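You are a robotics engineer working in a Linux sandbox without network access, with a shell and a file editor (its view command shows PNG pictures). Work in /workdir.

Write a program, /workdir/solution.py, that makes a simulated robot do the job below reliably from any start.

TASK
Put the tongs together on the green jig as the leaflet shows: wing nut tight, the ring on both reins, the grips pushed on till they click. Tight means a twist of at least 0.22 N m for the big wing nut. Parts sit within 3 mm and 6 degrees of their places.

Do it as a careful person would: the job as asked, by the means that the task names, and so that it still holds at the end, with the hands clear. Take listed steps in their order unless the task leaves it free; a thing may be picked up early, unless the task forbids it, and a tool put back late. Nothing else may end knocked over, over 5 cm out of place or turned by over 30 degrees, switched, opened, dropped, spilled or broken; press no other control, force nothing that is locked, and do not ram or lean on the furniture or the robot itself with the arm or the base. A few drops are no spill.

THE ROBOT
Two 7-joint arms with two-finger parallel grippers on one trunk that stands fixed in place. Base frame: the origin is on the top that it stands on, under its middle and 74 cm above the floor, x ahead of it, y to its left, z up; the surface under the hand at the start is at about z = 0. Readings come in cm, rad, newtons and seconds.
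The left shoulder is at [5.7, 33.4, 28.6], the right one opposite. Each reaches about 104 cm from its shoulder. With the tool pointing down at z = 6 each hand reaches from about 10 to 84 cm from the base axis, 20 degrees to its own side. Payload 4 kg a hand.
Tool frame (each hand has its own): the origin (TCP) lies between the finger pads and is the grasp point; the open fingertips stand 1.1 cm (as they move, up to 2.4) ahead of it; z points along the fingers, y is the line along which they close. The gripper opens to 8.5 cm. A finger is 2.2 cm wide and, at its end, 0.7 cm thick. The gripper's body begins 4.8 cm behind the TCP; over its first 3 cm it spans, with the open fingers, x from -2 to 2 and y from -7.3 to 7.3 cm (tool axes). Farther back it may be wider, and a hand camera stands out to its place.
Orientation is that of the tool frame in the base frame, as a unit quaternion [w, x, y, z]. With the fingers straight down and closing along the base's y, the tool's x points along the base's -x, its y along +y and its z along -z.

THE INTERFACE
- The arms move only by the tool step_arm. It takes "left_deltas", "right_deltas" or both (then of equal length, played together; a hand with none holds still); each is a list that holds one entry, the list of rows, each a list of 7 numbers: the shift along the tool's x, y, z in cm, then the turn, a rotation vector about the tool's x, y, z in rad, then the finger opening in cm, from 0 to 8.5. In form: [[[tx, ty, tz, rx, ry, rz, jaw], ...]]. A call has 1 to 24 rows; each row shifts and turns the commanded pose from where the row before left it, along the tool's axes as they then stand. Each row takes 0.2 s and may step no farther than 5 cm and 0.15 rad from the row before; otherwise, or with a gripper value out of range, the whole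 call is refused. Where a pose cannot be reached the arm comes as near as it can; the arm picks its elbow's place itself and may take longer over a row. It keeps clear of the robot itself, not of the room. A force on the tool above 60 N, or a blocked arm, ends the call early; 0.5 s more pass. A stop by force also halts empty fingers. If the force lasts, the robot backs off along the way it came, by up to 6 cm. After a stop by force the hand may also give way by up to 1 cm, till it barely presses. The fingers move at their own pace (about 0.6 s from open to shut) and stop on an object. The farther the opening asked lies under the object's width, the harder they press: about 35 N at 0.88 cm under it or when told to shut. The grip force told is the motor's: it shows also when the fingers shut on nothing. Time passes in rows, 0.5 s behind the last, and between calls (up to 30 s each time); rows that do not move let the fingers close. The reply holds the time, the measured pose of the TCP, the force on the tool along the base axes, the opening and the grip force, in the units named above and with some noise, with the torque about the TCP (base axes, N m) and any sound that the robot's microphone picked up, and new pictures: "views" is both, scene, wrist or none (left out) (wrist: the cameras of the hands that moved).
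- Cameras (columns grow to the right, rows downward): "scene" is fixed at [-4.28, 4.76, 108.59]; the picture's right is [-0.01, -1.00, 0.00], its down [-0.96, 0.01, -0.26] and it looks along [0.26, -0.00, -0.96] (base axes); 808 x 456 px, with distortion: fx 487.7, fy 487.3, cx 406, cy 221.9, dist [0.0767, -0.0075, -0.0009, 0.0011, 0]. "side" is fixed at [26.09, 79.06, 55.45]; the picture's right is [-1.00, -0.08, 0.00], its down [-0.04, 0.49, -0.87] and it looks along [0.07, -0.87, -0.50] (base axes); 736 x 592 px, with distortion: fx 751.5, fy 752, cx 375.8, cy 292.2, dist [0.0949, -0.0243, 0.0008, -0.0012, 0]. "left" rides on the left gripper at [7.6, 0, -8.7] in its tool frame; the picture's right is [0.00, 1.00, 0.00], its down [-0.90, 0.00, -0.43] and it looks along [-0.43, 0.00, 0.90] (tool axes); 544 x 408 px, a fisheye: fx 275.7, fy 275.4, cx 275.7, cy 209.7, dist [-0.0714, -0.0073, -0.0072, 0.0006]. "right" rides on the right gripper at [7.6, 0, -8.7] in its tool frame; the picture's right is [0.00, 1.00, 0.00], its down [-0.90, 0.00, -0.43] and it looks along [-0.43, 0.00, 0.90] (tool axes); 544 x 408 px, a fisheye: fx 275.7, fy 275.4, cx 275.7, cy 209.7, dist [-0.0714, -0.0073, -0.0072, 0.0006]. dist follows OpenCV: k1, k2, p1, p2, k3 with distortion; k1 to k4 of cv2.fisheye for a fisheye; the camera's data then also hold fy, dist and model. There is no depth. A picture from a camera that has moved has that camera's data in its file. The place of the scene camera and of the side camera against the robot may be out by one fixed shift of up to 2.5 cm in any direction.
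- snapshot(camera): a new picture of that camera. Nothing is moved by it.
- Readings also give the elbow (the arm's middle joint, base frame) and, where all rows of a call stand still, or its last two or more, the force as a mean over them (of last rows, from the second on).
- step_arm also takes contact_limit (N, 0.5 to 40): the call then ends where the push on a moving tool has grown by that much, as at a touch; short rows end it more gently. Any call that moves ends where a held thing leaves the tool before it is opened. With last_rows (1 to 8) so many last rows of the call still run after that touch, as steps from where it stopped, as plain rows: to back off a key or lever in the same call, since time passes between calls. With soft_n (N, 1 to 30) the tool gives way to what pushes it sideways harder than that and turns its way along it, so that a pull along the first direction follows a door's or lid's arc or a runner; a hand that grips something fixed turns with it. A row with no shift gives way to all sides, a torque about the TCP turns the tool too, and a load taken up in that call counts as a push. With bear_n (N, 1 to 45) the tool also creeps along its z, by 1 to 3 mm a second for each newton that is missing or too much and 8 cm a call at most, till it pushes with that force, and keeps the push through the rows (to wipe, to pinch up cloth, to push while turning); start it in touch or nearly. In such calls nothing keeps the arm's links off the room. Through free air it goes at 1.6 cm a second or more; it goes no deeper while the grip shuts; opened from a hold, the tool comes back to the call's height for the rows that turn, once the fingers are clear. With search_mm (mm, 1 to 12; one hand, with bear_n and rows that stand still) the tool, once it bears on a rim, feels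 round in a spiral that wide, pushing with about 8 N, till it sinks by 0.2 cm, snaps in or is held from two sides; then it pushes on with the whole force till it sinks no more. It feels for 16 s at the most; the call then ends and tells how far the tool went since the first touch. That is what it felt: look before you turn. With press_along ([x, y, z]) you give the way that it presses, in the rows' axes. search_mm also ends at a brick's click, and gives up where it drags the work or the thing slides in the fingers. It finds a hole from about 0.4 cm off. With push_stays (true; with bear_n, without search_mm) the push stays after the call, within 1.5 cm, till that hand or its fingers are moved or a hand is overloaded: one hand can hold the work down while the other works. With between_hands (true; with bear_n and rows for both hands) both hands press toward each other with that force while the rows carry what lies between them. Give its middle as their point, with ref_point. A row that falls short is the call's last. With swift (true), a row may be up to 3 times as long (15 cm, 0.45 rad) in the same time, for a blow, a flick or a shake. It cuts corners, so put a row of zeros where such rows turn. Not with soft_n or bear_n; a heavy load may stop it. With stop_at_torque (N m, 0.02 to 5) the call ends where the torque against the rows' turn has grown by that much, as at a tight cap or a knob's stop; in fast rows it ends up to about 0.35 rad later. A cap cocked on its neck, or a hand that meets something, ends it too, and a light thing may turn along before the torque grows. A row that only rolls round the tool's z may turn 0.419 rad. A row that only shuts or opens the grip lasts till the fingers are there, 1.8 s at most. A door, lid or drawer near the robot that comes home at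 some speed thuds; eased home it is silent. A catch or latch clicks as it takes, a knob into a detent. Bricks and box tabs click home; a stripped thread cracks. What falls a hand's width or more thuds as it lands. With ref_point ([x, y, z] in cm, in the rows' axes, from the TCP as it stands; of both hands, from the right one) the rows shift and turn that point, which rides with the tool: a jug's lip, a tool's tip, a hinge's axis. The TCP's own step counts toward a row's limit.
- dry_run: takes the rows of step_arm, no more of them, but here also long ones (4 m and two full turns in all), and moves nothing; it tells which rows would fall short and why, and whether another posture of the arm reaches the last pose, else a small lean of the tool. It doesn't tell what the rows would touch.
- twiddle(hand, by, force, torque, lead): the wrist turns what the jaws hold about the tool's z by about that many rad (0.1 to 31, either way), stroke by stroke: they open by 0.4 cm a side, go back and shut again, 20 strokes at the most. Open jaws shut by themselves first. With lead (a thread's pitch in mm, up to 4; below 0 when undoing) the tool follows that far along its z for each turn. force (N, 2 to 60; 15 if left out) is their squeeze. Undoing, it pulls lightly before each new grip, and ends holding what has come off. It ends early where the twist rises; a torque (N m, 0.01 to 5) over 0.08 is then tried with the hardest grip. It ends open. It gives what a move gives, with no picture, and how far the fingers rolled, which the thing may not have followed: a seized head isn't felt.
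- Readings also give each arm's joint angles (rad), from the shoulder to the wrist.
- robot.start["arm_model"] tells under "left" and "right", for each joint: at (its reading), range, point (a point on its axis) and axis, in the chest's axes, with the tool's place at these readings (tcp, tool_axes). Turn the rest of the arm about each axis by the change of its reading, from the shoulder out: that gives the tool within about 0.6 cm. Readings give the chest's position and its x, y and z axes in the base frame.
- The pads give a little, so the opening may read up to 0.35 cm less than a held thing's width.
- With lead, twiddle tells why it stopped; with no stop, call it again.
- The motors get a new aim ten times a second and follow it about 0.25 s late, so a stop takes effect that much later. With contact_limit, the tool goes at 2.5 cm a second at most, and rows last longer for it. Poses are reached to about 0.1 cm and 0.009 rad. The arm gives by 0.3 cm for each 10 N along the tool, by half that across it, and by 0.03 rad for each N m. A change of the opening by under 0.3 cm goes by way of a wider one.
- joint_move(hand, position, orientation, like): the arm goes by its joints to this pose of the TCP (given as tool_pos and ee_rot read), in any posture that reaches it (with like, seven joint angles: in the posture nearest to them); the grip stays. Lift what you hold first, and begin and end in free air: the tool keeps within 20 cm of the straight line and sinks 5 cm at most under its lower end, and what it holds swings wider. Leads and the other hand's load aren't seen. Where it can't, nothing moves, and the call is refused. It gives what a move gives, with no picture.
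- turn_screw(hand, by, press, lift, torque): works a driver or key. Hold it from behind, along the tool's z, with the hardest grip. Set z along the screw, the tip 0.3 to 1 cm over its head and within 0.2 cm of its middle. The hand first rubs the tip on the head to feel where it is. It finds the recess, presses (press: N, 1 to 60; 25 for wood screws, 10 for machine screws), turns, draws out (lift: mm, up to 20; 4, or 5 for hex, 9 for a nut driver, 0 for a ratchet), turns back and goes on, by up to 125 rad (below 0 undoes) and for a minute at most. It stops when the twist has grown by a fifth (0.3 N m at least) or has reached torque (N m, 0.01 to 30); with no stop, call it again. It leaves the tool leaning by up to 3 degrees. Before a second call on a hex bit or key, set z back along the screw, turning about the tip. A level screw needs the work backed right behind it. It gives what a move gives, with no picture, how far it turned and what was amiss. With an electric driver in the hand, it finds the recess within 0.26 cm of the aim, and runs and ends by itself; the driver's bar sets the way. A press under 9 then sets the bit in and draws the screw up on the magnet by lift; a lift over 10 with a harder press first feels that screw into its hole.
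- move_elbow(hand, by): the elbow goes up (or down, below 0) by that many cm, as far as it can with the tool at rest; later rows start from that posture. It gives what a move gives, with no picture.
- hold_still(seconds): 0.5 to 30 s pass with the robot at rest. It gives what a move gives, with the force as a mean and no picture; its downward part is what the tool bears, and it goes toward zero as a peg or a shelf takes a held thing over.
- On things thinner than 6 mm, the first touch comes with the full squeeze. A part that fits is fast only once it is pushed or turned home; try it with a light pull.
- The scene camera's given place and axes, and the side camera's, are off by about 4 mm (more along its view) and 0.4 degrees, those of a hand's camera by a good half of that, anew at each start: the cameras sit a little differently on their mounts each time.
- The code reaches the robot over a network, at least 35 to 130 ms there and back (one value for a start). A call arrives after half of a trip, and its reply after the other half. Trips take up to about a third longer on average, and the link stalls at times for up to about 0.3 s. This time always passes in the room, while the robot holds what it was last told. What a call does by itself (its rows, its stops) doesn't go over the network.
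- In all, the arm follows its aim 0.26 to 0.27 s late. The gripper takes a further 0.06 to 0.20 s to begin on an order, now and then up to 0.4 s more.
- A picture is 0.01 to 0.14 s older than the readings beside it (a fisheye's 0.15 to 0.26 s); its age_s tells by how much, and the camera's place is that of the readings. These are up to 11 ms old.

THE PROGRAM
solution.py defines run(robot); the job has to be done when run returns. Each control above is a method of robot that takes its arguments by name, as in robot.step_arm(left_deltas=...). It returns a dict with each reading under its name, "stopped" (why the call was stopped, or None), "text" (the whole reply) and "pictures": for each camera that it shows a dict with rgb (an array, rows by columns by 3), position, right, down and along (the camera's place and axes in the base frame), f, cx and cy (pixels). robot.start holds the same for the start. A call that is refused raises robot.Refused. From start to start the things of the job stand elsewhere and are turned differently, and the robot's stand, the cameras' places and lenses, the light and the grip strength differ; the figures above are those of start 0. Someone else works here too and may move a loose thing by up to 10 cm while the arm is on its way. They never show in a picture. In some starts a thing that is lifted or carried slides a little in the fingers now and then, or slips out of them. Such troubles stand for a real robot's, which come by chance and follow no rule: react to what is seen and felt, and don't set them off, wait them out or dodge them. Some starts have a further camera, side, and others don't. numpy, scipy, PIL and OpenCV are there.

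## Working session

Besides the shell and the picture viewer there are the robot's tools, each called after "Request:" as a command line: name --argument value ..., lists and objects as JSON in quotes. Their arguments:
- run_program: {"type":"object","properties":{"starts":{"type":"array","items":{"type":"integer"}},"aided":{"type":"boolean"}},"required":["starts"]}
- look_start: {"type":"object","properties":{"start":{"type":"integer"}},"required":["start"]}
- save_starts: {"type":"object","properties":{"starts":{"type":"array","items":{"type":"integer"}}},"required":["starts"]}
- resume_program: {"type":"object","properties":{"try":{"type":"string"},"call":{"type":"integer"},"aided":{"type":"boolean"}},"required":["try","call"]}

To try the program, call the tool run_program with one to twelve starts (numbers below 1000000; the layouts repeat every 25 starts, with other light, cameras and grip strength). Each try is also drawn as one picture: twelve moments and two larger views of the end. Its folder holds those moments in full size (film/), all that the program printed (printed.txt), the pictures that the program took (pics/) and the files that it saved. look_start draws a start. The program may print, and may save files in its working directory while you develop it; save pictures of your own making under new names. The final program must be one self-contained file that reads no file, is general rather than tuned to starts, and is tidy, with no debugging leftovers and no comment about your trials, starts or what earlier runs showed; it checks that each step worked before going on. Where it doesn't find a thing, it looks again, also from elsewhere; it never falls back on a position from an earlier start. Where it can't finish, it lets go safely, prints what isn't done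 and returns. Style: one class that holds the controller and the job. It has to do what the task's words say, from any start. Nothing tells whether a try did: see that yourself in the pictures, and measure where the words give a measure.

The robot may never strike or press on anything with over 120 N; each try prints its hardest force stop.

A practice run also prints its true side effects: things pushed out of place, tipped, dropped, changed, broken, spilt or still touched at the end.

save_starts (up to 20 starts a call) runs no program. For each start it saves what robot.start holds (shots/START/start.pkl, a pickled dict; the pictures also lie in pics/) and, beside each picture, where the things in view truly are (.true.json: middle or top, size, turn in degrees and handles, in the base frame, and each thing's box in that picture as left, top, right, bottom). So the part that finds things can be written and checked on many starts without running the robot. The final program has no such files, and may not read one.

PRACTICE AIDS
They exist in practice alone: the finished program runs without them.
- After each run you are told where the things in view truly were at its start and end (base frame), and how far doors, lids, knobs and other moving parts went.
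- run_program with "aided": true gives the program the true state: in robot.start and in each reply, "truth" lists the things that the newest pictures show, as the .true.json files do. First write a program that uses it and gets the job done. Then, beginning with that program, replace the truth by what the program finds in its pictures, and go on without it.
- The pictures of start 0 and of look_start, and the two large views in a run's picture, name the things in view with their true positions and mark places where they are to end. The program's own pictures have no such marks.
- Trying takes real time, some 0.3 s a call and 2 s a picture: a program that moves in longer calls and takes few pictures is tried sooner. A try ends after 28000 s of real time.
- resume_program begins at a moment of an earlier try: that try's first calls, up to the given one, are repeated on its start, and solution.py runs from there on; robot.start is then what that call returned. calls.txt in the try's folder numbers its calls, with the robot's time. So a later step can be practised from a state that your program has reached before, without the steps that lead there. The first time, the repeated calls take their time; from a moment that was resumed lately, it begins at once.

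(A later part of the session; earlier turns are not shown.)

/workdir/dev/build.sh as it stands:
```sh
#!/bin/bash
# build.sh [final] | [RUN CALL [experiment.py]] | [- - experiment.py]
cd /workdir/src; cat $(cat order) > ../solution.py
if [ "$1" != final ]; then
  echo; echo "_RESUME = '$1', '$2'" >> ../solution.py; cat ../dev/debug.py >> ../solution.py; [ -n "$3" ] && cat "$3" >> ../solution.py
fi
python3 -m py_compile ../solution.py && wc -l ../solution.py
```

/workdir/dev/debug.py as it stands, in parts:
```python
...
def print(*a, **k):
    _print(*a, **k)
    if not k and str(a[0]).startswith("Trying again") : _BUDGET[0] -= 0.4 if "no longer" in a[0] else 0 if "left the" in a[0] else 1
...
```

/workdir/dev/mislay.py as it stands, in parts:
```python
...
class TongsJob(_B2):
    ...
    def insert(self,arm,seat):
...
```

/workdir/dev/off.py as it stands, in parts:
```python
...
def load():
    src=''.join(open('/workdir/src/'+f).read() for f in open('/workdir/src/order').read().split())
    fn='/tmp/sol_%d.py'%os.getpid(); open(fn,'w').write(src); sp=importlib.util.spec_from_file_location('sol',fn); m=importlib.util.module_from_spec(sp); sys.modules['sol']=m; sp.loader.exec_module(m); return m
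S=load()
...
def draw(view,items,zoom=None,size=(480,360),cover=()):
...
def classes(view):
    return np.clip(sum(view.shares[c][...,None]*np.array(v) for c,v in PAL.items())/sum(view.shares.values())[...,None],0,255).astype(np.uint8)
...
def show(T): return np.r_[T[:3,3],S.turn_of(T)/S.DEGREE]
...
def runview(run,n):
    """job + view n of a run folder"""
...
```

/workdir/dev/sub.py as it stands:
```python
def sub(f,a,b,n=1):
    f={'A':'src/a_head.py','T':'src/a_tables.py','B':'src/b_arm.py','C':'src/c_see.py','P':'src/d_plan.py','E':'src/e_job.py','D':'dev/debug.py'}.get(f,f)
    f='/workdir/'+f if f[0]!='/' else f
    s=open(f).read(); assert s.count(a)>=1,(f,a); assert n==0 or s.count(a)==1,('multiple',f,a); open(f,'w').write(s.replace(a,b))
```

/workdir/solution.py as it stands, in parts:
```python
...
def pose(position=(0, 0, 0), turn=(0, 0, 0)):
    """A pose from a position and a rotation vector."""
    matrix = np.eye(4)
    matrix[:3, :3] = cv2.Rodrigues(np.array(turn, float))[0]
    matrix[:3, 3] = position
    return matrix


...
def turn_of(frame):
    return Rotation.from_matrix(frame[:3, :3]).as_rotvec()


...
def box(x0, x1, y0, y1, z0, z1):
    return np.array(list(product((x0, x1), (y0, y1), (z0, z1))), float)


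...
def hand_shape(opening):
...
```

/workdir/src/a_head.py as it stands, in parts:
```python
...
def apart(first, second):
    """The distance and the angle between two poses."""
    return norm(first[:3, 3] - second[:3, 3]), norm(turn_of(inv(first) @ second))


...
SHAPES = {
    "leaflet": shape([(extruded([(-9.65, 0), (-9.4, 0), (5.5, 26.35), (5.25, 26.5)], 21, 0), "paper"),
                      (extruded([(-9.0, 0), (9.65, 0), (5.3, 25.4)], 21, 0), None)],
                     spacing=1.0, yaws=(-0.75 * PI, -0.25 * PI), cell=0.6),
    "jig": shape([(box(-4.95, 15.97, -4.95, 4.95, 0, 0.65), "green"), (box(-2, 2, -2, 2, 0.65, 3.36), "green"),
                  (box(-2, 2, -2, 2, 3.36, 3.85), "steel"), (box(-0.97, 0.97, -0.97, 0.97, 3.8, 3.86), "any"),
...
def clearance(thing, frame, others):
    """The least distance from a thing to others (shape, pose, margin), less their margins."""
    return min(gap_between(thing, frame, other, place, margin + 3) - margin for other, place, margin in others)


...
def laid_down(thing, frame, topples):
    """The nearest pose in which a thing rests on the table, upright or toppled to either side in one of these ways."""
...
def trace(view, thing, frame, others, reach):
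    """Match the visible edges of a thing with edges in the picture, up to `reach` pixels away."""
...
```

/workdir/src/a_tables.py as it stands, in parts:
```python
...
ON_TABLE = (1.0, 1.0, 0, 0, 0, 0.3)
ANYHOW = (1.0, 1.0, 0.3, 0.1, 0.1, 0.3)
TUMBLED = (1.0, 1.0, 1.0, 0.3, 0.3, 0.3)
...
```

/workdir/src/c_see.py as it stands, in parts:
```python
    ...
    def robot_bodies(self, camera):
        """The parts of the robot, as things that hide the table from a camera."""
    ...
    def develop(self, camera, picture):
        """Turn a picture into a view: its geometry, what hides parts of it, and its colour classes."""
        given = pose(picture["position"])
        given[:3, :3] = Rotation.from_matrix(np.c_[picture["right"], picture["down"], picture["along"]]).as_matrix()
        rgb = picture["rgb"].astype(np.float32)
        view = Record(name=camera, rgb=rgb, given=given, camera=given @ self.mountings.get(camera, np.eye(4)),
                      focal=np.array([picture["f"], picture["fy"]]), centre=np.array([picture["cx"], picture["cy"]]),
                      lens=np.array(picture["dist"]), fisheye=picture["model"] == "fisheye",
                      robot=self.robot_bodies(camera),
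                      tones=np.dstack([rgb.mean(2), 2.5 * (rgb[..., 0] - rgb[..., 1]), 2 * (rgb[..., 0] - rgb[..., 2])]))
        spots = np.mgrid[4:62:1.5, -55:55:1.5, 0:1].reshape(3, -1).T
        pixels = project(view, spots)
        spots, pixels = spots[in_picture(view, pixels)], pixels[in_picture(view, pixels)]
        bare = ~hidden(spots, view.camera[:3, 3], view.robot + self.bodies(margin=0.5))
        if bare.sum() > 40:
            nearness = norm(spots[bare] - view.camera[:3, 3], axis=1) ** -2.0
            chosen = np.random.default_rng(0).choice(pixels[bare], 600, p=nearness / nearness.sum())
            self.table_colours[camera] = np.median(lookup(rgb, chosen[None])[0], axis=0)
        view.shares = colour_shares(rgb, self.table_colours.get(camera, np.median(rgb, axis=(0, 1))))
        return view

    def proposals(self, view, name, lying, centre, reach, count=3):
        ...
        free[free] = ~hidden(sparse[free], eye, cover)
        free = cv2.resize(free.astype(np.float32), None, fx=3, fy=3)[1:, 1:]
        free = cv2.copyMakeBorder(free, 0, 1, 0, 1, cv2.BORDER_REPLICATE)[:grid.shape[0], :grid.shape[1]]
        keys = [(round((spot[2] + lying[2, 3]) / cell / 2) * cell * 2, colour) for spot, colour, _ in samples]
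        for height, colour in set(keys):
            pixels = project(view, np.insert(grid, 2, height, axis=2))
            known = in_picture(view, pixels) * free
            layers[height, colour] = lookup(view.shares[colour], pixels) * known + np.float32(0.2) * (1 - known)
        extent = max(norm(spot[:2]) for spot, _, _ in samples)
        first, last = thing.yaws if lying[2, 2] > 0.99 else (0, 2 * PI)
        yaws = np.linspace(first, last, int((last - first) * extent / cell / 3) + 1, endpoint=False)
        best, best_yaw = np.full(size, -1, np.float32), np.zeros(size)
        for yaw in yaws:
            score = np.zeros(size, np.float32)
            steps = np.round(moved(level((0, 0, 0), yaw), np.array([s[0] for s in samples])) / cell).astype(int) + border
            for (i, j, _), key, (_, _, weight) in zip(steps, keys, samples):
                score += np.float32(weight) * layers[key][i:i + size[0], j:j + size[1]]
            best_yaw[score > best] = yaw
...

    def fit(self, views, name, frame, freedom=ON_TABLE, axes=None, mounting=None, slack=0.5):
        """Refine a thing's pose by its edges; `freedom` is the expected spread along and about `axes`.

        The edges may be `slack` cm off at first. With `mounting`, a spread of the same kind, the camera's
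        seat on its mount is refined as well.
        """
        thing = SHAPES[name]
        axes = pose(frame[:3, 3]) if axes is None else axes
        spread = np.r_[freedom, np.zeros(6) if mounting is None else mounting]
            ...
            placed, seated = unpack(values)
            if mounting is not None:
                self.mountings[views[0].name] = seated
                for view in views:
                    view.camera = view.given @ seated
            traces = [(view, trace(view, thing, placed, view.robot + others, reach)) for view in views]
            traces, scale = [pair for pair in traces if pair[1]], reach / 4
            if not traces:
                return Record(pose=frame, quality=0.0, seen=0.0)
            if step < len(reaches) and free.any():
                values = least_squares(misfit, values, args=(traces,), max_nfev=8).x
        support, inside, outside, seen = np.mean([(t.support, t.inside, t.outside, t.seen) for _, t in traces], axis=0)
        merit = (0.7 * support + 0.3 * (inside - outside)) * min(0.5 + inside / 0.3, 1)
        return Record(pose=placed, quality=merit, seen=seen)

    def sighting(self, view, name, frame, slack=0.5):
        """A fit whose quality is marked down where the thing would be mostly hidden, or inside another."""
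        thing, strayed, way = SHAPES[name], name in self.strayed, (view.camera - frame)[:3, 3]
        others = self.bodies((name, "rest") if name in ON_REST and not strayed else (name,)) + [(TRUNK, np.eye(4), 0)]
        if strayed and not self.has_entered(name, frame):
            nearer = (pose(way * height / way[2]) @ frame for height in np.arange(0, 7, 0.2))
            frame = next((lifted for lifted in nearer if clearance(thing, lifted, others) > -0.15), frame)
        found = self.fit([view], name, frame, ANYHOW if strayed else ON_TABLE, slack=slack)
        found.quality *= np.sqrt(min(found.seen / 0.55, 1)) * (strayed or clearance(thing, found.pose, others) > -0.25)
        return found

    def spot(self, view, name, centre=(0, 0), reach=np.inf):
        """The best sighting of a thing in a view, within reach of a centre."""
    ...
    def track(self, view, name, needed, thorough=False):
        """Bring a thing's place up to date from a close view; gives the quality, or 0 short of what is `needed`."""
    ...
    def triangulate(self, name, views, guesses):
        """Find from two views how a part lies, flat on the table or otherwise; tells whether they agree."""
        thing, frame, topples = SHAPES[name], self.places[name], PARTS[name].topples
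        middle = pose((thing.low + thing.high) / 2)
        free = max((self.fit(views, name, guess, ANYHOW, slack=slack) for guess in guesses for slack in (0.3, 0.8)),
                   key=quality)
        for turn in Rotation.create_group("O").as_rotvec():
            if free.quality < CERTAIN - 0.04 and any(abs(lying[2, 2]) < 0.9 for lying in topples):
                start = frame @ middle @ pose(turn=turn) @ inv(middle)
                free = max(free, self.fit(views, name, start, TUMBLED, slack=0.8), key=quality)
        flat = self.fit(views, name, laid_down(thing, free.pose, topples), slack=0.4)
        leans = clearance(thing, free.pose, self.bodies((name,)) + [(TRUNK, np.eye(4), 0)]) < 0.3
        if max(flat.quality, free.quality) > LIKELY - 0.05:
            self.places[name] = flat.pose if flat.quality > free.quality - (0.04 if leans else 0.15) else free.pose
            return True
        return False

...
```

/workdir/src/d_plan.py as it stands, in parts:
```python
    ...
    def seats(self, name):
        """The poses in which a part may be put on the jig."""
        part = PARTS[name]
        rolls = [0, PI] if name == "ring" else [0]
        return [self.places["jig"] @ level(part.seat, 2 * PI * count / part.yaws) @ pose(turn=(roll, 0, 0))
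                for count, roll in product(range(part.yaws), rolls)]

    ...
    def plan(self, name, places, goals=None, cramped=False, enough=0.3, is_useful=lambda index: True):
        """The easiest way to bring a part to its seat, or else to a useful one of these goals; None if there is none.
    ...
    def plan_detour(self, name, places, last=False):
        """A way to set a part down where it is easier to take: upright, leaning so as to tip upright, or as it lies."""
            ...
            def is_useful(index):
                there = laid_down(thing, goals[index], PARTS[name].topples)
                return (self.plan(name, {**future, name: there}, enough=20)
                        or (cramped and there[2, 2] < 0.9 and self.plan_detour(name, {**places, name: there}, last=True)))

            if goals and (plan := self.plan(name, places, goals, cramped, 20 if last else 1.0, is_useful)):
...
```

```bash
cd /workdir; cat > /tmp/a.py <<'EOF'
import sys; sys.path.insert(0,'/workdir/dev')
from off import *
ims=[]
for r in ('050_start78','050_start84','050_start86'):
    j,v=runview(r,30)
    T=j.places['brass washer']; f=j.fit([v],'brass washer',T)
    t=S.trace(v,S.SHAPES['brass washer'],f.pose,v.robot,2.5); print(f.quality,t.support,t.inside,t.outside,j.table_colours[v.name])
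    ims.append(np.hstack([draw(v,[('brass washer',f.pose)]),classes(v)]))
cv2.imwrite('/tmp/a.png',np.vstack(ims))
EOF
python3 /tmp/a.py
```

```text
0.24778656028456808 0.7123637695818819 0.0001742055923136644 0.01236218743774001 [246.02 197.25 140.17]
0.27888193428698405 0.7634623018559957 0.00804462759382469 0.02487954211945853 [182.48 149.57 105.55]
0.31547730724205547 0.7385301344742541 0.03446557028608098 0.047479300106430034 [176.33 141.13  94.8 ]
```

View /tmp/a.png

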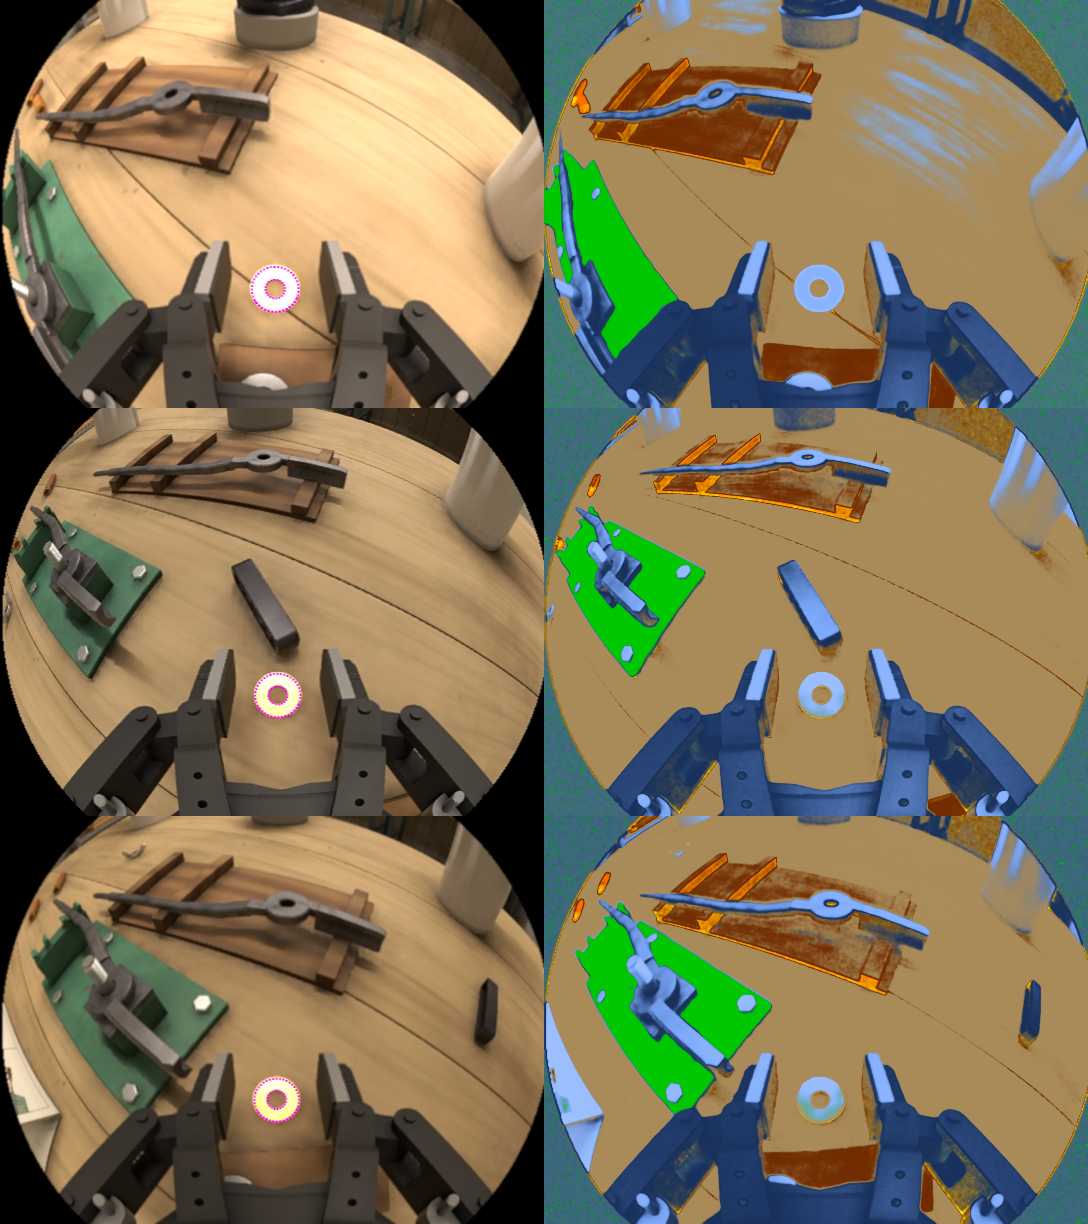

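```bash
cd /workdir; export PYTHONPATH=dev:$PYTHONPATH; python3 - <<'EOF'
from sub import sub
f='B' if 'def fit(' in open('src/b_arm.py').read() else 'C'
sub(f,'''                return Record(pose=frame, quality=0.0, seen=0.0)
''','''                return Record(pose=frame, quality=0.0, seen=0.0, inside=0.0)
''')
sub(f,'''        merit = (0.7 * support + 0.3 * (inside - outside)) * min(0.5 + inside / 0.3, 1)
        return Record(pose=placed, quality=merit, seen=seen)

    def sighting(self, view, name, frame, slack=0.5):
        """A fit whose quality is marked down where the thing would be mostly hidden, or inside another."""
''','''        return Record(pose=placed, quality=0.7 * support + 0.3 * (inside - outside), seen=seen, inside=inside)

    def weigh(self, views, name, frame, freedom, slack):
        """A fit whose quality is marked down where the thing would be mostly hidden, or has the wrong colour."""
        found = self.fit(views, name, frame, freedom, slack=slack)
        found.quality *= np.sqrt(min(found.seen / 0.55, 1)) * min(0.5 + found.inside / 0.3, 1)
        return found

    def sighting(self, view, name, frame, slack=0.5):
        """A fit in one view, of a thing that cannot lie inside another."""
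''')
sub(f,'''        found = self.fit([view], name, frame, ANYHOW if strayed else ON_TABLE, slack=slack)
        found.quality *= np.sqrt(min(found.seen / 0.55, 1)) * (strayed or clearance(thing, found.pose, others) > -0.25)
''','''        found = self.weigh([view], name, frame, ANYHOW if strayed else ON_TABLE, slack)
        found.quality *= strayed or clearance(thing, found.pose, others) > -0.25
''')
sub(f,'''        free = max((self.fit(views, name, guess, ANYHOW, slack=slack) for guess in guesses for slack in (0.3, 0.8)),
                   key=quality)
''','''        free = max((self.weigh(views, name, guess, ANYHOW, slack) for guess in guesses for slack in (0.3, 0.8)),
                   key=quality)
''')
sub(f,"self.fit(views, name, start, TUMBLED, slack=0.8)","self.weigh(views, name, start, TUMBLED, 0.8)")
sub(f,"flat = self.fit(views, name, laid_down(thing, free.pose, topples), slack=0.4)","flat = self.weigh(views, name, laid_down(thing, free.pose, topples), ON_TABLE, 0.4)")
EOF
cat > /tmp/a.py <<'EOF'
import sys; sys.path.insert(0,'/workdir/dev')
from off import *
j,v1=runview('050_start86',45); j,v2=runview('050_start86',46)
n='steel washer'; g=j.places[n]
print(j.track(v2,n,0.4,True)); print(j.triangulate(n,[v1,v2],[g,j.places[n]]), show(np.linalg.inv(j.places['jig'])@j.places[n]))
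t=time.time(); p=j.plan(n,j.places); print(p and (p.cost,p.arm.side,p.load.pinch,show(p.load.grasp@S.FLIP)),time.time()-t)
if not p:
    p=j.plan_detour(n,j.places); print(p and (p.cost,p.arm.side,p.load.pinch,p.load.rough,show(p.load.grasp@S.FLIP)),time.time()-t)
cv2.imwrite('/tmp/a.png',np.hstack([draw(v,[(n,j.places[n]),('peg board',j.places['peg board'])],zoom=20) for v in (v1,v2)]))
EOF
python3 /tmp/a.py; cat $(sed 's/^/src\//;s/ / src\//g' src/order) | awk 'length>120{print NR": "length": "$0}'
```

```text
0.815960391425906
True [-14.25   4.72   1.64 -22.47 -11.05  84.35]
(np.float64(5.892811344521313), 'left', 0.9075712110370514, array([  0.  ,   0.03,   2.94, -23.56,  23.56,  87.74])) 3.7288455963134766
169: 123:                   + [(box(x - 0.8, x + 0.8, -6, 6, 0.6, top), None) for x, top in ((-11.4, 1.6), (4.1, 2.1), (11.4, 2.1))],
547: 123:             error = np.r_[(frame - tool)[:3, 3] / 30, turn_of(frame @ inv(tool)), (arm.shoulder - points[3]) @ across / 30]
638: 123:         return things + [(hand_shape(8.5), other.parking, 4.0) for other in self.arms.values() if arm and other is not arm]
729: 121:                       tones=np.dstack([rgb.mean(2), 2.5 * (rgb[..., 0] - rgb[..., 1]), 2 * (rgb[..., 0] - rgb[..., 2])]))
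769: 121:             steps = np.round(moved(level((0, 0, 0), yaw), np.array([s[0] for s in samples])) / cell).astype(int) + border
1114: 125:         for attitudes, cramped in (([np.eye(4)], False), (leaning, False), ([pose(turn=turn_of(frame))] * (not last), True)):
1123: 122:                         or (cramped and there[2, 2] < 0.9 and self.plan_detour(name, {**places, name: there}, last=True)))
```

View /tmp/a.png

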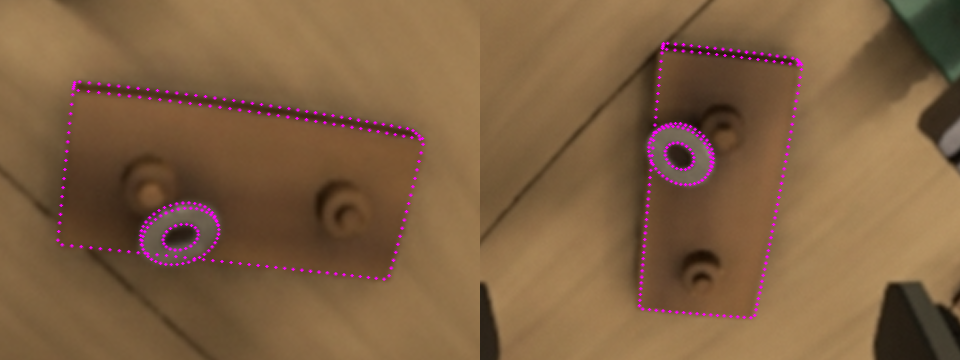

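```bash
cd /workdir; cat > /tmp/a.py <<'EOF'
import sys; sys.path.insert(0,'/workdir/dev')
from off import *
import re,glob
# negatives: views of the jig before the washer is there (after lower half / upper half mounted)
for r,ns,name in (('050_start84',(39,40,41,42,67,68,69,70),'brass washer'),):
    for n in ns:
        j,v=runview(r,n); seat=j.seats(name)[0]; j.places[name]=seat
        f=j.fit([v],name,seat,S.IN_SEAT); print(n,'%.2f in %.2f seen %.2f'%(f.quality,f.inside,f.seen),np.array(S.apart(f.pose,seat)))
out={}
for d in sorted(glob.glob('runs/044_*'))+sorted(glob.glob('runs/050_*')):
    run=os.path.basename(d); L=open(d+'/log.txt').read().split('STEP mount ')
    for prev,name in (('bolt','lower half'),('lower half','brass washer'),('brass washer','upper half'),('upper half','steel washer')):
        blk=[b for b in L if b.startswith(prev)]
        if not blk: continue
        n=int(re.findall(r'fit v(\d+)',blk[-1])[-1]); j,v=runview(run,n); seat=j.seats(name)[0]; j.places[name]=seat
        f=j.fit([v],name,seat,S.IN_SEAT); a=S.apart(f.pose,seat); out.setdefault('NEG '+name,[]).append((f.quality*(a[0]<.45 and a[1]<.105),f.inside))
        if 'washer' in prev:
            seat=j.places[prev]; f=j.fit([v],prev,seat,S.IN_SEAT); out.setdefault('POS '+prev,[]).append((f.quality,f.inside))
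for k,v in out.items(): print(k); print(np.array(v).T)
EOF
python3 /tmp/a.py
```

```text
39 0.19 in 0.11 seen 0.70 [0.12 0.01]
40 0.38 in 0.57 seen 0.74 [0.14 0.01]
41 0.43 in 0.23 seen 0.76 [0.43 0.02]
42 0.27 in 0.00 seen 0.75 [0.37 0.01]
67 0.13 in 0.00 seen 0.71 [0.21 0.  ]
68 0.18 in 0.00 seen 0.73 [0.48 0.  ]
69 0.30 in 0.00 seen 0.77 [0.54 0.01]
70 0.27 in 0.00 seen 0.75 [0.27 0.01]
NEG lower half
[[0.   0.15 0.13 0.   0.08 0.11 0.17 0.   0.   0.11 0.1  0.   0.09 0.12 0.12 0.   0.   0.09 0.12 0.11]
 [0.11 0.18 0.16 0.16 0.14 0.16 0.2  0.18 0.18 0.18 0.16 0.11 0.16 0.15 0.18 0.14 0.14 0.14 0.15 0.23]]
NEG brass washer
[[0.24 0.27 0.21 0.21 0.26 0.24 0.26 0.23 0.23 0.24 0.25 0.23 0.23 0.24 0.23 0.09 0.26 0.23 0.28 0.22]
 [0.   0.   0.   0.   0.   0.   0.   0.   0.   0.   0.   0.   0.   0.   0.   0.   0.   0.   0.   0.  ]]
NEG upper half
[[0.14 0.18 0.16 0.19 0.14 0.13 0.13 0.1  0.18 0.   0.13 0.   0.15 0.   0.17 0.22 0.11 0.18 0.14 0.12]
 [0.15 0.13 0.13 0.14 0.11 0.15 0.1  0.11 0.11 0.21 0.07 0.15 0.13 0.19 0.12 0.44 0.13 0.12 0.16 0.19]]
POS brass washer
[[0.   0.   0.   0.   0.   0.   0.   0.   0.   0.   0.   0.   0.   0.   0.   0.   0.   0.   0.77 0.  ]
 [0.   0.   0.   0.   0.   0.   0.   0.   0.   0.   0.   0.   0.   0.   0.   0.   0.   0.   0.5  0.  ]]
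NEG steel washer
[[0.21 0.   0.   0.24 0.   0.19 0.15 0.   0.   0.22 0.21 0.   0.21 0.   0.   0.14 0.   0.   0.17 0.21]
 [0.97 0.   0.92 0.98 0.97 0.95 0.98 0.96 0.97 0.99 0.99 0.98 0.98 0.98 0.99 0.98 0.98 0.98 0.95 0.99]]
```

```bash
cd /workdir; export PYTHONPATH=dev:$PYTHONPATH; python3 - <<'EOF'
from sub import sub
sub('A','''                  + [(box(x - 0.8, x + 0.8, -6, 6, 0.6, top), None) for x, top in ((-11.4, 1.6), (4.1, 2.1), (11.4, 2.1))],
                  spacing=0.5),''','''                  + [(box(x - 0.8, x + 0.8, -6, 6, 0.6, top), None)
                     for x, top in ((-11.4, 1.6), (4.1, 2.1), (11.4, 2.1))], spacing=0.5),''')
sub('B','''turn_of(frame @ inv(tool)), (arm.shoulder - points[3]) @ across / 30]''','''turn_of(frame @ inv(tool)),
                          (arm.shoulder - points[3]) @ across / 30]''')
sub('B','''        return things + [(hand_shape(8.5), other.parking, 4.0) for other in self.arms.values() if arm and other is not arm]
''','''        parked = [other.parking for other in self.arms.values() if arm and other is not arm]
        return things + [(hand_shape(8.5), frame, 4.0) for frame in parked]
''')
sub('C','''        rgb = picture["rgb"].astype(np.float32)
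''','''        rgb = picture["rgb"].astype(np.float32)
        tones = np.dstack([rgb.mean(2), 2.5 * (rgb[..., 0] - rgb[..., 1]), 2 * (rgb[..., 0] - rgb[..., 2])])
''')
sub('C','''                      robot=self.robot_bodies(camera),
                      tones=np.dstack([rgb.mean(2), 2.5 * (rgb[..., 0] - rgb[..., 1]), 2 * (rgb[..., 0] - rgb[..., 2])]))
''','''                      robot=self.robot_bodies(camera), tones=tones)
''')
sub('C','''        extent = max(norm(spot[:2]) for spot, _, _ in samples)
''','''        spots = np.array([spot for spot, _, _ in samples])
        extent = norm(spots[:, :2], axis=1).max()
''')
sub('C','''np.array([s[0] for s in samples])) / cell)''','''spots) / cell)''')
sub('P','''        for attitudes, cramped in (([np.eye(4)], False), (leaning, False), ([pose(turn=turn_of(frame))] * (not last), True)):
''','''        unchanged = [] if last else [pose(turn=turn_of(frame))]
        for attitudes, cramped in (([np.eye(4)], False), (leaning, False), (unchanged, True)):
''')
sub('P','''                return (self.plan(name, {**future, name: there}, enough=20)
                        or (cramped and there[2, 2] < 0.9 and self.plan_detour(name, {**places, name: there}, last=True)))
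''','''                return self.plan(name, {**future, name: there}, enough=20) or (
                    cramped and there[2, 2] < 0.9 and self.plan_detour(name, {**places, name: there}, last=True))
''')
EOF
tail -3 src/c_see.py src/d_plan.py | cat -A | cut -c1-100 | tail -12; dev/build.sh final; awk 'length>120{print NR": "length": "$0}' solution.py; python3 -m pyflakes solution.py; python3 -m pycodestyle --max-line-length=120 solution.py | head; grep -n -B2 "# -----" solution.py | cut -c1-110
```

```text
1411 ../solution.py
36-
37-
38:# ---------------------------------------------------------------------------------------------- geometry
--
285-
286-
287:# ---------------------------------------------------------------------------------------------- pictures
--
370-
371-
372:# ---------------------------------------------------------------------------------------------- parts
--
490-        self.mounted, self.strayed, self.mirages, self.tried, self.strokes = set(), set(), [], [], 0
491-
492:    # ------------------------------------------------------------------------------------------ the arms
--
570-        return arm.postures[key]
571-
572:    # ------------------------------------------------------------------------------------------ moving
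--
686-            self.travel(arm, arm.parking)
687-
688:    # ------------------------------------------------------------------------------------------ seeing
--
987-        self.places["jig"] = found.pose
988-
989:    # ------------------------------------------------------------------------------------------ planning
--
1130-                return plan
1131-        return None
1132:    # ------------------------------------------------------------------------------------------ handling
--
1286-        return (turn_of(inv(start) @ arm.aim)[2] + 1) % (2 * PI) - 1
1287-
1288:    # ------------------------------------------------------------------------------------------ the steptail: option used in invalid context -- 3
python3.13: No module named pyflakes
python3.13: No module named pycodestyle
```

```bash
cd /workdir; sed -i '1i\\' src/e_job.py; head -3 src/e_job.py; dev/build.sh; rm -rf /tmp/src_051; cp -r src /tmp/src_051
```

```text
    # ------------------------------------------------------------------------------------------ handling


1519 ../solution.py
```

Request:
run_program --starts '[80,82,83,85,87,88,89,100,101,102,103,104]' --aided true

```text
start 80: the program ran to its end; ended at 840 s after 289 calls; force stops 0; side effects: none; picture: runs/051_start80/film.png
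truly, at the start (base frame, cm): pivot bolt middle [18.6, 37.5, 2.2], turned -172.0 degrees; grooved tong half middle [22.0, -2.2, 2.6], turned -114.0 degrees; brass washer middle [39.7, 46.4, 2.3], turned -76.0 degrees; grooved tong half middle [27.1, -0.1, 2.6], turned 128.0 degrees; steel washer middle [41.2, 40.6, 2.3], turned -76.0 degrees; rein ring middle [35.1, 27.4, 1.0], turned -53.0 degrees; big wing nut middle [36.3, -39.2, 1.1], turned 164.0 degrees; wooden grip middle [34.2, -26.3, 1.1], turned -98.0 degrees; wooden grip middle [43.3, -22.9, 1.1], turned -95.0 degrees; leaflet middle [64.0, 16.2, 13.3], turned -99.0 degrees; tong rest middle [23.9, 0.4, 1.1], turned -67.0 degrees; peg board middle [40.4, 43.5, 1.4], turned -76.0 degrees
truly, at the end (base frame, cm): pivot bolt middle [39.5, 14.0, 5.5], turned 176.0 degrees; grooved tong half middle [38.9, 5.8, 5.1], turned -44.0 degrees; brass washer middle [39.5, 14.0, 5.0], turned -75.0 degrees; grooved tong half middle [40.1, 5.8, 5.1], turned 137.0 degrees; steel washer middle [39.6, 14.0, 6.2], turned -78.0 degrees; rein ring middle [39.5, -3.1, 4.9], turned -90.0 degrees; big wing nut middle [39.5, 14.0, 7.4], turned -123.0 degrees; wooden grip middle [37.1, -10.1, 5.1], turned -12.0 degrees; wooden grip middle [41.9, -10.1, 5.1], turned -176.0 degrees; peg board middle [40.4, 43.5, 1.4], turned -76.0 degrees; leaflet middle [64.0, 16.2, 13.3], turned -99.0 degrees
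The tongs are put together.

start 82: the program ran to its end; ended at 1250 s after 385 calls; force stops 0; side effects: none; picture: runs/051_start82/film.png
truly, at the start (base frame, cm): pivot bolt middle [24.5, 26.3, 2.2], turned 164.0 degrees; grooved tong half middle [15.5, -5.3, 2.6], turned -131.0 degrees; brass washer middle [45.3, 20.2, 2.3], turned -109.0 degrees; grooved tong half middle [21.0, -4.8, 2.6], turned 111.0 degrees; steel washer middle [43.3, 14.5, 2.3], turned -109.0 degrees; rein ring middle [25.6, 15.3, 1.0], turned 47.0 degrees; big wing nut middle [25.1, -34.5, 1.1], turned 82.0 degrees; wooden grip middle [17.2, -45.1, 1.1], turned -55.0 degrees; wooden grip middle [35.9, -37.9, 1.1], turned -58.0 degrees; peg board middle [44.3, 17.4, 1.4], turned -109.0 degrees; leaflet middle [50.2, -12.2, 13.3], turned -90.0 degrees; tong rest middle [18.1, -3.4, 1.1], turned -84.0 degrees
truly, at the end (base frame, cm): pivot bolt middle [34.5, -1.0, 5.5], turned 176.0 degrees; grooved tong half middle [33.9, -9.1, 5.1], turned -46.0 degrees; brass washer middle [34.6, -1.0, 5.0], turned -50.0 degrees; grooved tong half middle [35.2, -9.1, 5.1], turned 134.0 degrees; steel washer middle [34.6, -1.0, 6.2], turned -111.0 degrees; rein ring middle [34.6, -18.1, 4.9], turned 90.0 degrees; big wing nut middle [34.5, -1.0, 7.4], turned 54.0 degrees; wooden grip middle [32.2, -25.0, 5.1], turned -60.0 degrees; wooden grip middle [36.9, -25.0, 5.1], turned -155.0 degrees; peg board middle [44.3, 17.4, 1.4], turned -109.0 degrees; leaflet middle [50.2, -12.2, 13.3], turned -90.0 degrees
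Trying again: the wing nut has left the fingers.
Trying again: the fingers do not hold the wing nut as planned.
Trying again: the fingers do not hold the wing nut as planned.
The tongs are put together.

start 83: the program ran to its end; ended at 836 s after 285 calls; force stops 0; side effects: none; picture: runs/051_start83/film.png
truly, at the start (base frame, cm): pivot bolt middle [40.8, -0.7, 2.2], turned 75.0 degrees; grooved tong half middle [14.1, 6.2, 2.6], turned -136.0 degrees; brass washer middle [30.3, 25.8, 2.3], turned -63.0 degrees; grooved tong half middle [19.7, 6.4, 2.6], turned 107.0 degrees; steel washer middle [33.1, 20.5, 2.3], turned -63.0 degrees; rein ring middle [21.6, 26.4, 1.0], turned 80.0 degrees; big wing nut middle [35.1, -53.5, 1.1], turned -171.0 degrees; wooden grip middle [27.6, -35.7, 1.1], turned -104.0 degrees; wooden grip middle [38.0, -36.1, 1.1], turned -100.0 degrees; leaflet middle [63.0, 1.4, 13.3], turned -98.0 degrees; peg board middle [31.7, 23.1, 1.4], turned -63.0 degrees; tong rest middle [16.9, 8.0, 1.1], turned -89.0 degrees
truly, at the end (base frame, cm): pivot bolt middle [34.5, 4.0, 5.5], turned 86.0 degrees; grooved tong half middle [33.9, -4.2, 5.1], turned -45.0 degrees; brass washer middle [34.5, 4.0, 5.0], turned -60.0 degrees; grooved tong half middle [35.1, -4.1, 5.1], turned 135.0 degrees; steel washer middle [34.6, 4.0, 6.2], turned -63.0 degrees; rein ring middle [34.5, -13.1, 4.9], turned 90.0 degrees; big wing nut middle [34.5, 4.0, 7.4], turned 126.0 degrees; wooden grip middle [32.2, -20.1, 5.1], turned -24.0 degrees; wooden grip middle [36.9, -20.0, 5.1], turned -3.0 degrees; peg board middle [31.7, 23.1, 1.4], turned -63.0 degrees
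The tongs are put together.

start 85: the program ran to its end; ended at 870 s after 291 calls; force stops 0; side effects: none; picture: runs/051_start85/film.png
truly, at the start (base frame, cm): pivot bolt middle [52.9, 30.9, 2.2], turned 120.0 degrees; grooved tong half middle [24.2, 1.9, 2.6], turned -143.0 degrees; brass washer middle [42.6, 28.1, 2.3], turned -117.0 degrees; grooved tong half middle [29.7, 1.3, 2.6], turned 99.0 degrees; steel washer middle [39.9, 22.8, 2.3], turned -117.0 degrees; rein ring middle [32.4, 24.1, 1.0], turned 161.0 degrees; big wing nut middle [20.9, -21.6, 1.1], turned -109.0 degrees; wooden grip middle [32.7, -23.4, 1.1], turned -102.0 degrees; wooden grip middle [45.3, -28.8, 1.1], turned -122.0 degrees; peg board middle [41.3, 25.4, 1.4], turned -117.0 degrees; leaflet middle [68.2, 6.5, 13.3], turned -97.0 degrees; tong rest middle [27.1, 3.3, 1.1], turned -96.0 degrees
truly, at the end (base frame, cm): pivot bolt middle [39.5, 9.0, 5.5], turned 86.0 degrees; grooved tong half middle [38.9, 0.8, 5.1], turned -46.0 degrees; brass washer middle [39.5, 9.0, 5.0], turned -117.0 degrees; grooved tong half middle [40.1, 0.8, 5.1], turned 135.0 degrees; steel washer middle [39.5, 9.0, 6.2], turned -123.0 degrees; rein ring middle [39.4, -8.1, 4.9], turned 90.0 degrees; big wing nut middle [39.5, 9.0, 7.4], turned -63.0 degrees; wooden grip middle [41.8, -15.1, 5.1], turned -3.0 degrees; wooden grip middle [37.1, -15.1, 5.1], turned -4.0 degrees; peg board middle [41.3, 25.4, 1.4], turned -117.0 degrees
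The tongs are put together.

start 87: the program ran to its end; ended at 954 s after 316 calls; force stops 0; side effects: none; picture: runs/051_start87/film.png
truly, at the start (base frame, cm): pivot bolt middle [22.0, 24.3, 2.2], turned 159.0 degrees; grooved tong half middle [18.0, -8.2, 2.6], turned -116.0 degrees; brass washer middle [36.4, 36.0, 2.3], turned -92.0 degrees; grooved tong half middle [23.2, -6.2, 2.6], turned 127.0 degrees; steel washer middle [36.2, 30.0, 2.3], turned -92.0 degrees; rein ring middle [15.8, 20.7, 1.0], turned 29.0 degrees; big wing nut middle [22.5, -32.7, 1.1], turned 44.0 degrees; wooden grip middle [30.8, -43.8, 1.1], turned -91.0 degrees; wooden grip middle [45.1, -43.2, 1.1], turned -124.0 degrees; leaflet middle [59.2, 6.4, 13.3], turned -104.0 degrees; peg board middle [36.3, 33.0, 1.4], turned -92.0 degrees; tong rest middle [20.0, -5.7, 1.1], turned -69.0 degrees
truly, at the end (base frame, cm): pivot bolt middle [39.5, 4.0, 5.5], turned 176.0 degrees; grooved tong half middle [38.9, -4.1, 5.1], turned -44.0 degrees; brass washer middle [39.5, 4.0, 5.0], turned -90.0 degrees; grooved tong half middle [40.1, -4.2, 5.1], turned 136.0 degrees; steel washer middle [39.5, 4.1, 6.2], turned -93.0 degrees; rein ring middle [39.4, -13.0, 4.9], turned 90.0 degrees; big wing nut middle [39.5, 4.0, 7.4], turned -67.0 degrees; wooden grip middle [37.1, -20.0, 5.1], turned -176.0 degrees; wooden grip middle [41.7, -20.1, 5.1], turned -177.0 degrees; peg board middle [36.3, 33.0, 1.4], turned -92.0 degrees
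The tongs are put together.

start 88: the program ran to its end; ended at 1113 s after 351 calls; force stops 0; side effects: none; picture: runs/051_start88/film.png
truly, at the start (base frame, cm): pivot bolt middle [33.1, 38.2, 2.2], turned 157.0 degrees; grooved tong half middle [15.8, -7.6, 2.6], turned -142.0 degrees; brass washer middle [32.6, 17.2, 2.3], turned -94.0 degrees; grooved tong half middle [21.4, -8.1, 2.6], turned 100.0 degrees; steel washer middle [32.2, 11.2, 2.3], turned -94.0 degrees; rein ring middle [41.0, 7.9, 1.0], turned 12.0 degrees; big wing nut middle [29.3, -39.4, 1.1], turned -81.0 degrees; wooden grip middle [18.9, -35.2, 1.1], turned -127.0 degrees; wooden grip middle [45.2, -47.3, 1.1], turned -69.0 degrees; leaflet middle [62.9, -11.1, 13.3], turned -79.0 degrees; peg board middle [32.4, 14.2, 1.4], turned -94.0 degrees; tong rest middle [18.7, -6.2, 1.1], turned -95.0 degrees
truly, at the end (base frame, cm): pivot bolt middle [34.5, -1.0, 5.5], turned 177.0 degrees; grooved tong half middle [33.9, -9.1, 5.1], turned -43.0 degrees; brass washer middle [34.5, -1.0, 5.0], turned -90.0 degrees; grooved tong half middle [35.1, -9.1, 5.1], turned 138.0 degrees; steel washer middle [34.5, -0.9, 6.2], turned -91.0 degrees; rein ring middle [34.5, -18.1, 4.9], turned 90.0 degrees; big wing nut middle [34.5, -1.0, 7.4], turned 177.0 degrees; wooden grip middle [32.1, -25.0, 5.1], turned 7.0 degrees; wooden grip middle [36.7, -25.0, 5.1], turned -175.0 degrees; peg board middle [32.4, 14.2, 1.4], turned -94.0 degrees
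Trying again: the second grip has left the fingers.
The tongs are put together.

start 89: the program ran to its end; ended at 943 s after 309 calls; force stops 0; side effects: none; picture: runs/051_start89/film.png
truly, at the start (base frame, cm): pivot bolt middle [47.5, 28.3, 2.2], turned 151.0 degrees; grooved tong half middle [19.4, -2.9, 2.6], turned -128.0 degrees; brass washer middle [44.1, 14.4, 2.3], turned -68.0 degrees; grooved tong half middle [24.9, -2.1, 2.6], turned 115.0 degrees; steel washer middle [46.4, 8.8, 2.3], turned -68.0 degrees; rein ring middle [40.6, -21.4, 1.0], turned -16.0 degrees; big wing nut middle [38.7, -30.1, 1.1], turned 112.0 degrees; wooden grip middle [23.5, -35.1, 1.1], turned -68.0 degrees; wooden grip middle [37.2, -49.5, 1.1], turned -107.0 degrees; leaflet middle [63.2, -8.3, 13.3], turned -87.0 degrees; peg board middle [45.3, 11.6, 1.4], turned -68.0 degrees; tong rest middle [21.9, -0.9, 1.1], turned -81.0 degrees
truly, at the end (base frame, cm): pivot bolt middle [39.5, -1.0, 5.5], turned 176.0 degrees; grooved tong half middle [38.9, -9.2, 5.1], turned -46.0 degrees; brass washer middle [39.5, -1.0, 5.0], turned -8.0 degrees; grooved tong half middle [40.1, -9.2, 5.1], turned 132.0 degrees; steel washer middle [39.5, -1.0, 6.2], turned -65.0 degrees; rein ring middle [39.5, -18.1, 4.9], turned -90.0 degrees; big wing nut middle [39.5, -1.0, 7.4], turned -5.0 degrees; wooden grip middle [41.8, -25.1, 5.1], turned -16.0 degrees; wooden grip middle [37.1, -25.1, 5.1], turned -139.0 degrees; peg board middle [45.3, 11.6, 1.4], turned -68.0 degrees
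The tongs are put together.

start 100: the program ran to its end; ended at 1045 s after 339 calls; force stops 0; side effects: none; picture: runs/051_start100/film.png
truly, at the start (base frame, cm): pivot bolt middle [21.8, 18.9, 2.2], turned 43.0 degrees; grooved tong half middle [22.2, -5.1, 2.6], turned -137.0 degrees; brass washer middle [37.5, 28.8, 2.3], turned -124.0 degrees; grooved tong half middle [27.8, -5.1, 2.6], turned 106.0 degrees; steel washer middle [34.2, 23.8, 2.3], turned -124.0 degrees; rein ring middle [45.3, -10.0, 1.0], turned 1.0 degrees; big wing nut middle [12.7, 2.2, 1.1], turned 168.0 degrees; wooden grip middle [34.7, -40.9, 1.1], turned -112.0 degrees; wooden grip middle [52.6, -37.4, 1.1], turned -122.0 degrees; leaflet middle [61.1, -8.6, 13.3], turned -88.0 degrees; peg board middle [35.9, 26.3, 1.4], turned -124.0 degrees; tong rest middle [25.0, -3.5, 1.1], turned -90.0 degrees
truly, at the end (base frame, cm): pivot bolt middle [39.5, 4.0, 5.5], turned -4.0 degrees; grooved tong half middle [38.9, -4.1, 5.1], turned -44.0 degrees; brass washer middle [39.5, 4.1, 5.0], turned -138.0 degrees; grooved tong half middle [40.1, -4.1, 5.1], turned 137.0 degrees; steel washer middle [39.5, 4.0, 6.2], turned -125.0 degrees; rein ring middle [39.5, -13.1, 4.9], turned 90.0 degrees; big wing nut middle [39.5, 4.0, 7.4], turned -120.0 degrees; wooden grip middle [37.2, -20.0, 5.1], turned -7.0 degrees; wooden grip middle [41.7, -20.1, 5.1], turned -178.0 degrees; peg board middle [35.9, 26.3, 1.4], turned -124.0 degrees
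Trying again: the first grip is no longer where it was.
The tongs are put together.

start 101: the program ran to its end; ended at 948 s after 324 calls; force stops 0; side effects: none; picture: runs/051_start101/film.png
truly, at the start (base frame, cm): pivot bolt middle [40.5, 17.0, 2.2], turned 108.0 degrees; grooved tong half middle [18.6, -9.3, 2.6], turned -119.0 degrees; brass washer middle [36.8, 31.2, 2.3], turned -112.0 degrees; grooved tong half middle [23.9, -7.6, 2.6], turned 124.0 degrees; steel washer middle [34.5, 25.6, 2.3], turned -112.0 degrees; rein ring middle [49.2, 9.3, 1.0], turned -179.0 degrees; big wing nut middle [36.5, -20.7, 1.1], turned 66.0 degrees; wooden grip middle [27.4, -47.6, 1.1], turned -78.0 degrees; wooden grip middle [39.6, -38.2, 1.1], turned -103.0 degrees; leaflet middle [67.2, -13.1, 13.3], turned -93.0 degrees; peg board middle [35.6, 28.4, 1.4], turned -112.0 degrees; tong rest middle [20.8, -6.9, 1.1], turned -72.0 degrees
truly, at the end (base frame, cm): pivot bolt middle [39.5, -1.0, 5.5], turned 86.0 degrees; grooved tong half middle [38.9, -9.2, 5.1], turned -44.0 degrees; brass washer middle [39.5, -1.0, 5.0], turned -112.0 degrees; grooved tong half middle [40.1, -9.1, 5.1], turned 137.0 degrees; steel washer middle [39.5, -1.0, 6.2], turned -111.0 degrees; rein ring middle [39.5, -18.1, 4.9], turned -90.0 degrees; big wing nut middle [39.5, -1.0, 7.4], turned 29.0 degrees; wooden grip middle [37.1, -25.1, 5.1], turned -178.0 degrees; wooden grip middle [41.8, -25.0, 5.1], turned -45.0 degrees; peg board middle [35.6, 28.4, 1.4], turned -112.0 degrees
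The tongs are put together.

start 102: the program ran to its end; ended at 888 s after 300 calls; force stops 0; side effects: none; picture: runs/051_start102/film.png
truly, at the start (base frame, cm): pivot bolt middle [37.2, 20.5, 2.2], turned 15.0 degrees; grooved tong half middle [16.8, 6.5, 2.6], turned -155.0 degrees; brass washer middle [35.1, 33.2, 2.3], turned -116.0 degrees; grooved tong half middle [22.1, 4.7, 2.6], turned 87.0 degrees; steel washer middle [32.5, 27.8, 2.3], turned -116.0 degrees; rein ring middle [37.7, 13.6, 1.0], turned -170.0 degrees; big wing nut middle [34.9, -22.1, 1.1], turned -93.0 degrees; wooden grip middle [17.1, -38.4, 1.1], turned -60.0 degrees; wooden grip middle [40.1, -34.1, 1.1], turned -76.0 degrees; peg board middle [33.8, 30.5, 1.4], turned -116.0 degrees; leaflet middle [62.0, -1.2, 13.3], turned -98.0 degrees; tong rest middle [20.0, 7.1, 1.1], turned -109.0 degrees
truly, at the end (base frame, cm): pivot bolt middle [34.5, 4.0, 5.5], turned -4.0 degrees; grooved tong half middle [33.9, -4.2, 5.1], turned -45.0 degrees; brass washer middle [34.5, 4.0, 5.0], turned -117.0 degrees; grooved tong half middle [35.1, -4.2, 5.1], turned 133.0 degrees; steel washer middle [34.5, 4.0, 6.2], turned -117.0 degrees; rein ring middle [34.5, -13.1, 4.9], turned -90.0 degrees; big wing nut middle [34.5, 4.0, 7.4], turned 176.0 degrees; wooden grip middle [32.2, -20.1, 5.1], turned -173.0 degrees; wooden grip middle [36.8, -20.1, 5.1], turned -177.0 degrees; peg board middle [33.8, 30.5, 1.4], turned -116.0 degrees
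Trying again: the first grip is no longer where it was.
The tongs are put together.

start 103: the program ran to its end; ended at 972 s after 320 calls; force stops 0; side effects: none; picture: runs/051_start103/film.png
truly, at the start (base frame, cm): pivot bolt middle [43.5, -6.7, 2.2], turned -135.0 degrees; grooved tong half middle [16.3, -5.3, 2.6], turned -115.0 degrees; brass washer middle [24.8, 26.4, 2.3], turned -56.0 degrees; grooved tong half middle [21.5, -3.2, 2.6], turned 128.0 degrees; steel washer middle [28.2, 21.4, 2.3], turned -56.0 degrees; rein ring middle [30.8, 34.8, 1.0], turned -91.0 degrees; big wing nut middle [35.5, -16.3, 1.1], turned 53.0 degrees; wooden grip middle [28.6, -37.9, 1.1], turned -118.0 degrees; wooden grip middle [28.4, -25.8, 1.1], turned -88.0 degrees; leaflet middle [56.5, -1.7, 13.3], turned -90.0 degrees; peg board middle [26.5, 23.9, 1.4], turned -56.0 degrees; tong rest middle [18.3, -2.8, 1.1], turned -68.0 degrees
truly, at the end (base frame, cm): pivot bolt middle [34.5, 9.0, 5.5], turned 176.0 degrees; grooved tong half middle [33.9, 0.8, 5.1], turned -44.0 degrees; brass washer middle [34.5, 9.0, 5.0], turned 9.0 degrees; grooved tong half middle [35.0, 0.8, 5.1], turned 136.0 degrees; steel washer middle [34.5, 9.0, 6.2], turned -45.0 degrees; rein ring middle [34.5, -8.0, 4.9], turned -90.0 degrees; big wing nut middle [34.5, 9.0, 7.4], turned -4.0 degrees; wooden grip middle [32.1, -15.1, 5.1], turned -27.0 degrees; wooden grip middle [36.7, -15.1, 5.1], turned -176.0 degrees; peg board middle [26.5, 23.9, 1.4], turned -56.0 degrees
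Trying again: the first grip is no longer where it was.
The tongs are put together.

start 104: the program ran to its end; ended at 1031 s after 333 calls; force stops 0; side effects: none; picture: runs/051_start104/film.png
truly, at the start (base frame, cm): pivot bolt middle [25.7, 31.7, 2.2], turned -155.0 degrees; grooved tong half middle [19.0, -12.8, 2.6], turned -128.0 degrees; brass washer middle [34.5, 21.5, 2.3], turned -120.0 degrees; grooved tong half middle [24.5, -11.9, 2.6], turned 115.0 degrees; steel washer middle [31.5, 16.3, 2.3], turned -120.0 degrees; rein ring middle [16.6, 12.8, 1.0], turned 109.0 degrees; big wing nut middle [34.3, -27.4, 1.1], turned -148.0 degrees; wooden grip middle [20.2, -46.0, 1.1], turned -115.0 degrees; wooden grip middle [36.8, -46.5, 1.1], turned -96.0 degrees; peg board middle [33.0, 18.9, 1.4], turned -120.0 degrees; leaflet middle [62.3, -8.5, 13.3], turned -105.0 degrees; tong rest middle [21.5, -10.7, 1.1], turned -81.0 degrees
truly, at the end (base frame, cm): pivot bolt middle [34.5, -1.0, 5.5], turned 176.0 degrees; grooved tong half middle [33.9, -9.2, 5.1], turned -47.0 degrees; brass washer middle [34.5, -1.0, 5.0], turned -117.0 degrees; grooved tong half middle [35.1, -9.2, 5.1], turned 133.0 degrees; steel washer middle [34.5, -1.0, 6.2], turned -148.0 degrees; rein ring middle [34.5, -18.1, 4.9], turned 90.0 degrees; big wing nut middle [34.5, -1.0, 7.4], turned 179.0 degrees; wooden grip middle [32.2, -25.1, 5.1], turned -20.0 degrees; wooden grip middle [36.9, -25.1, 5.1], turned -176.0 degrees; peg board middle [33.0, 18.9, 1.4], turned -120.0 degrees
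Trying again: the wing nut is no longer where it was.
Trying again: the second grip has left the fingers.
The tongs are put together.
```

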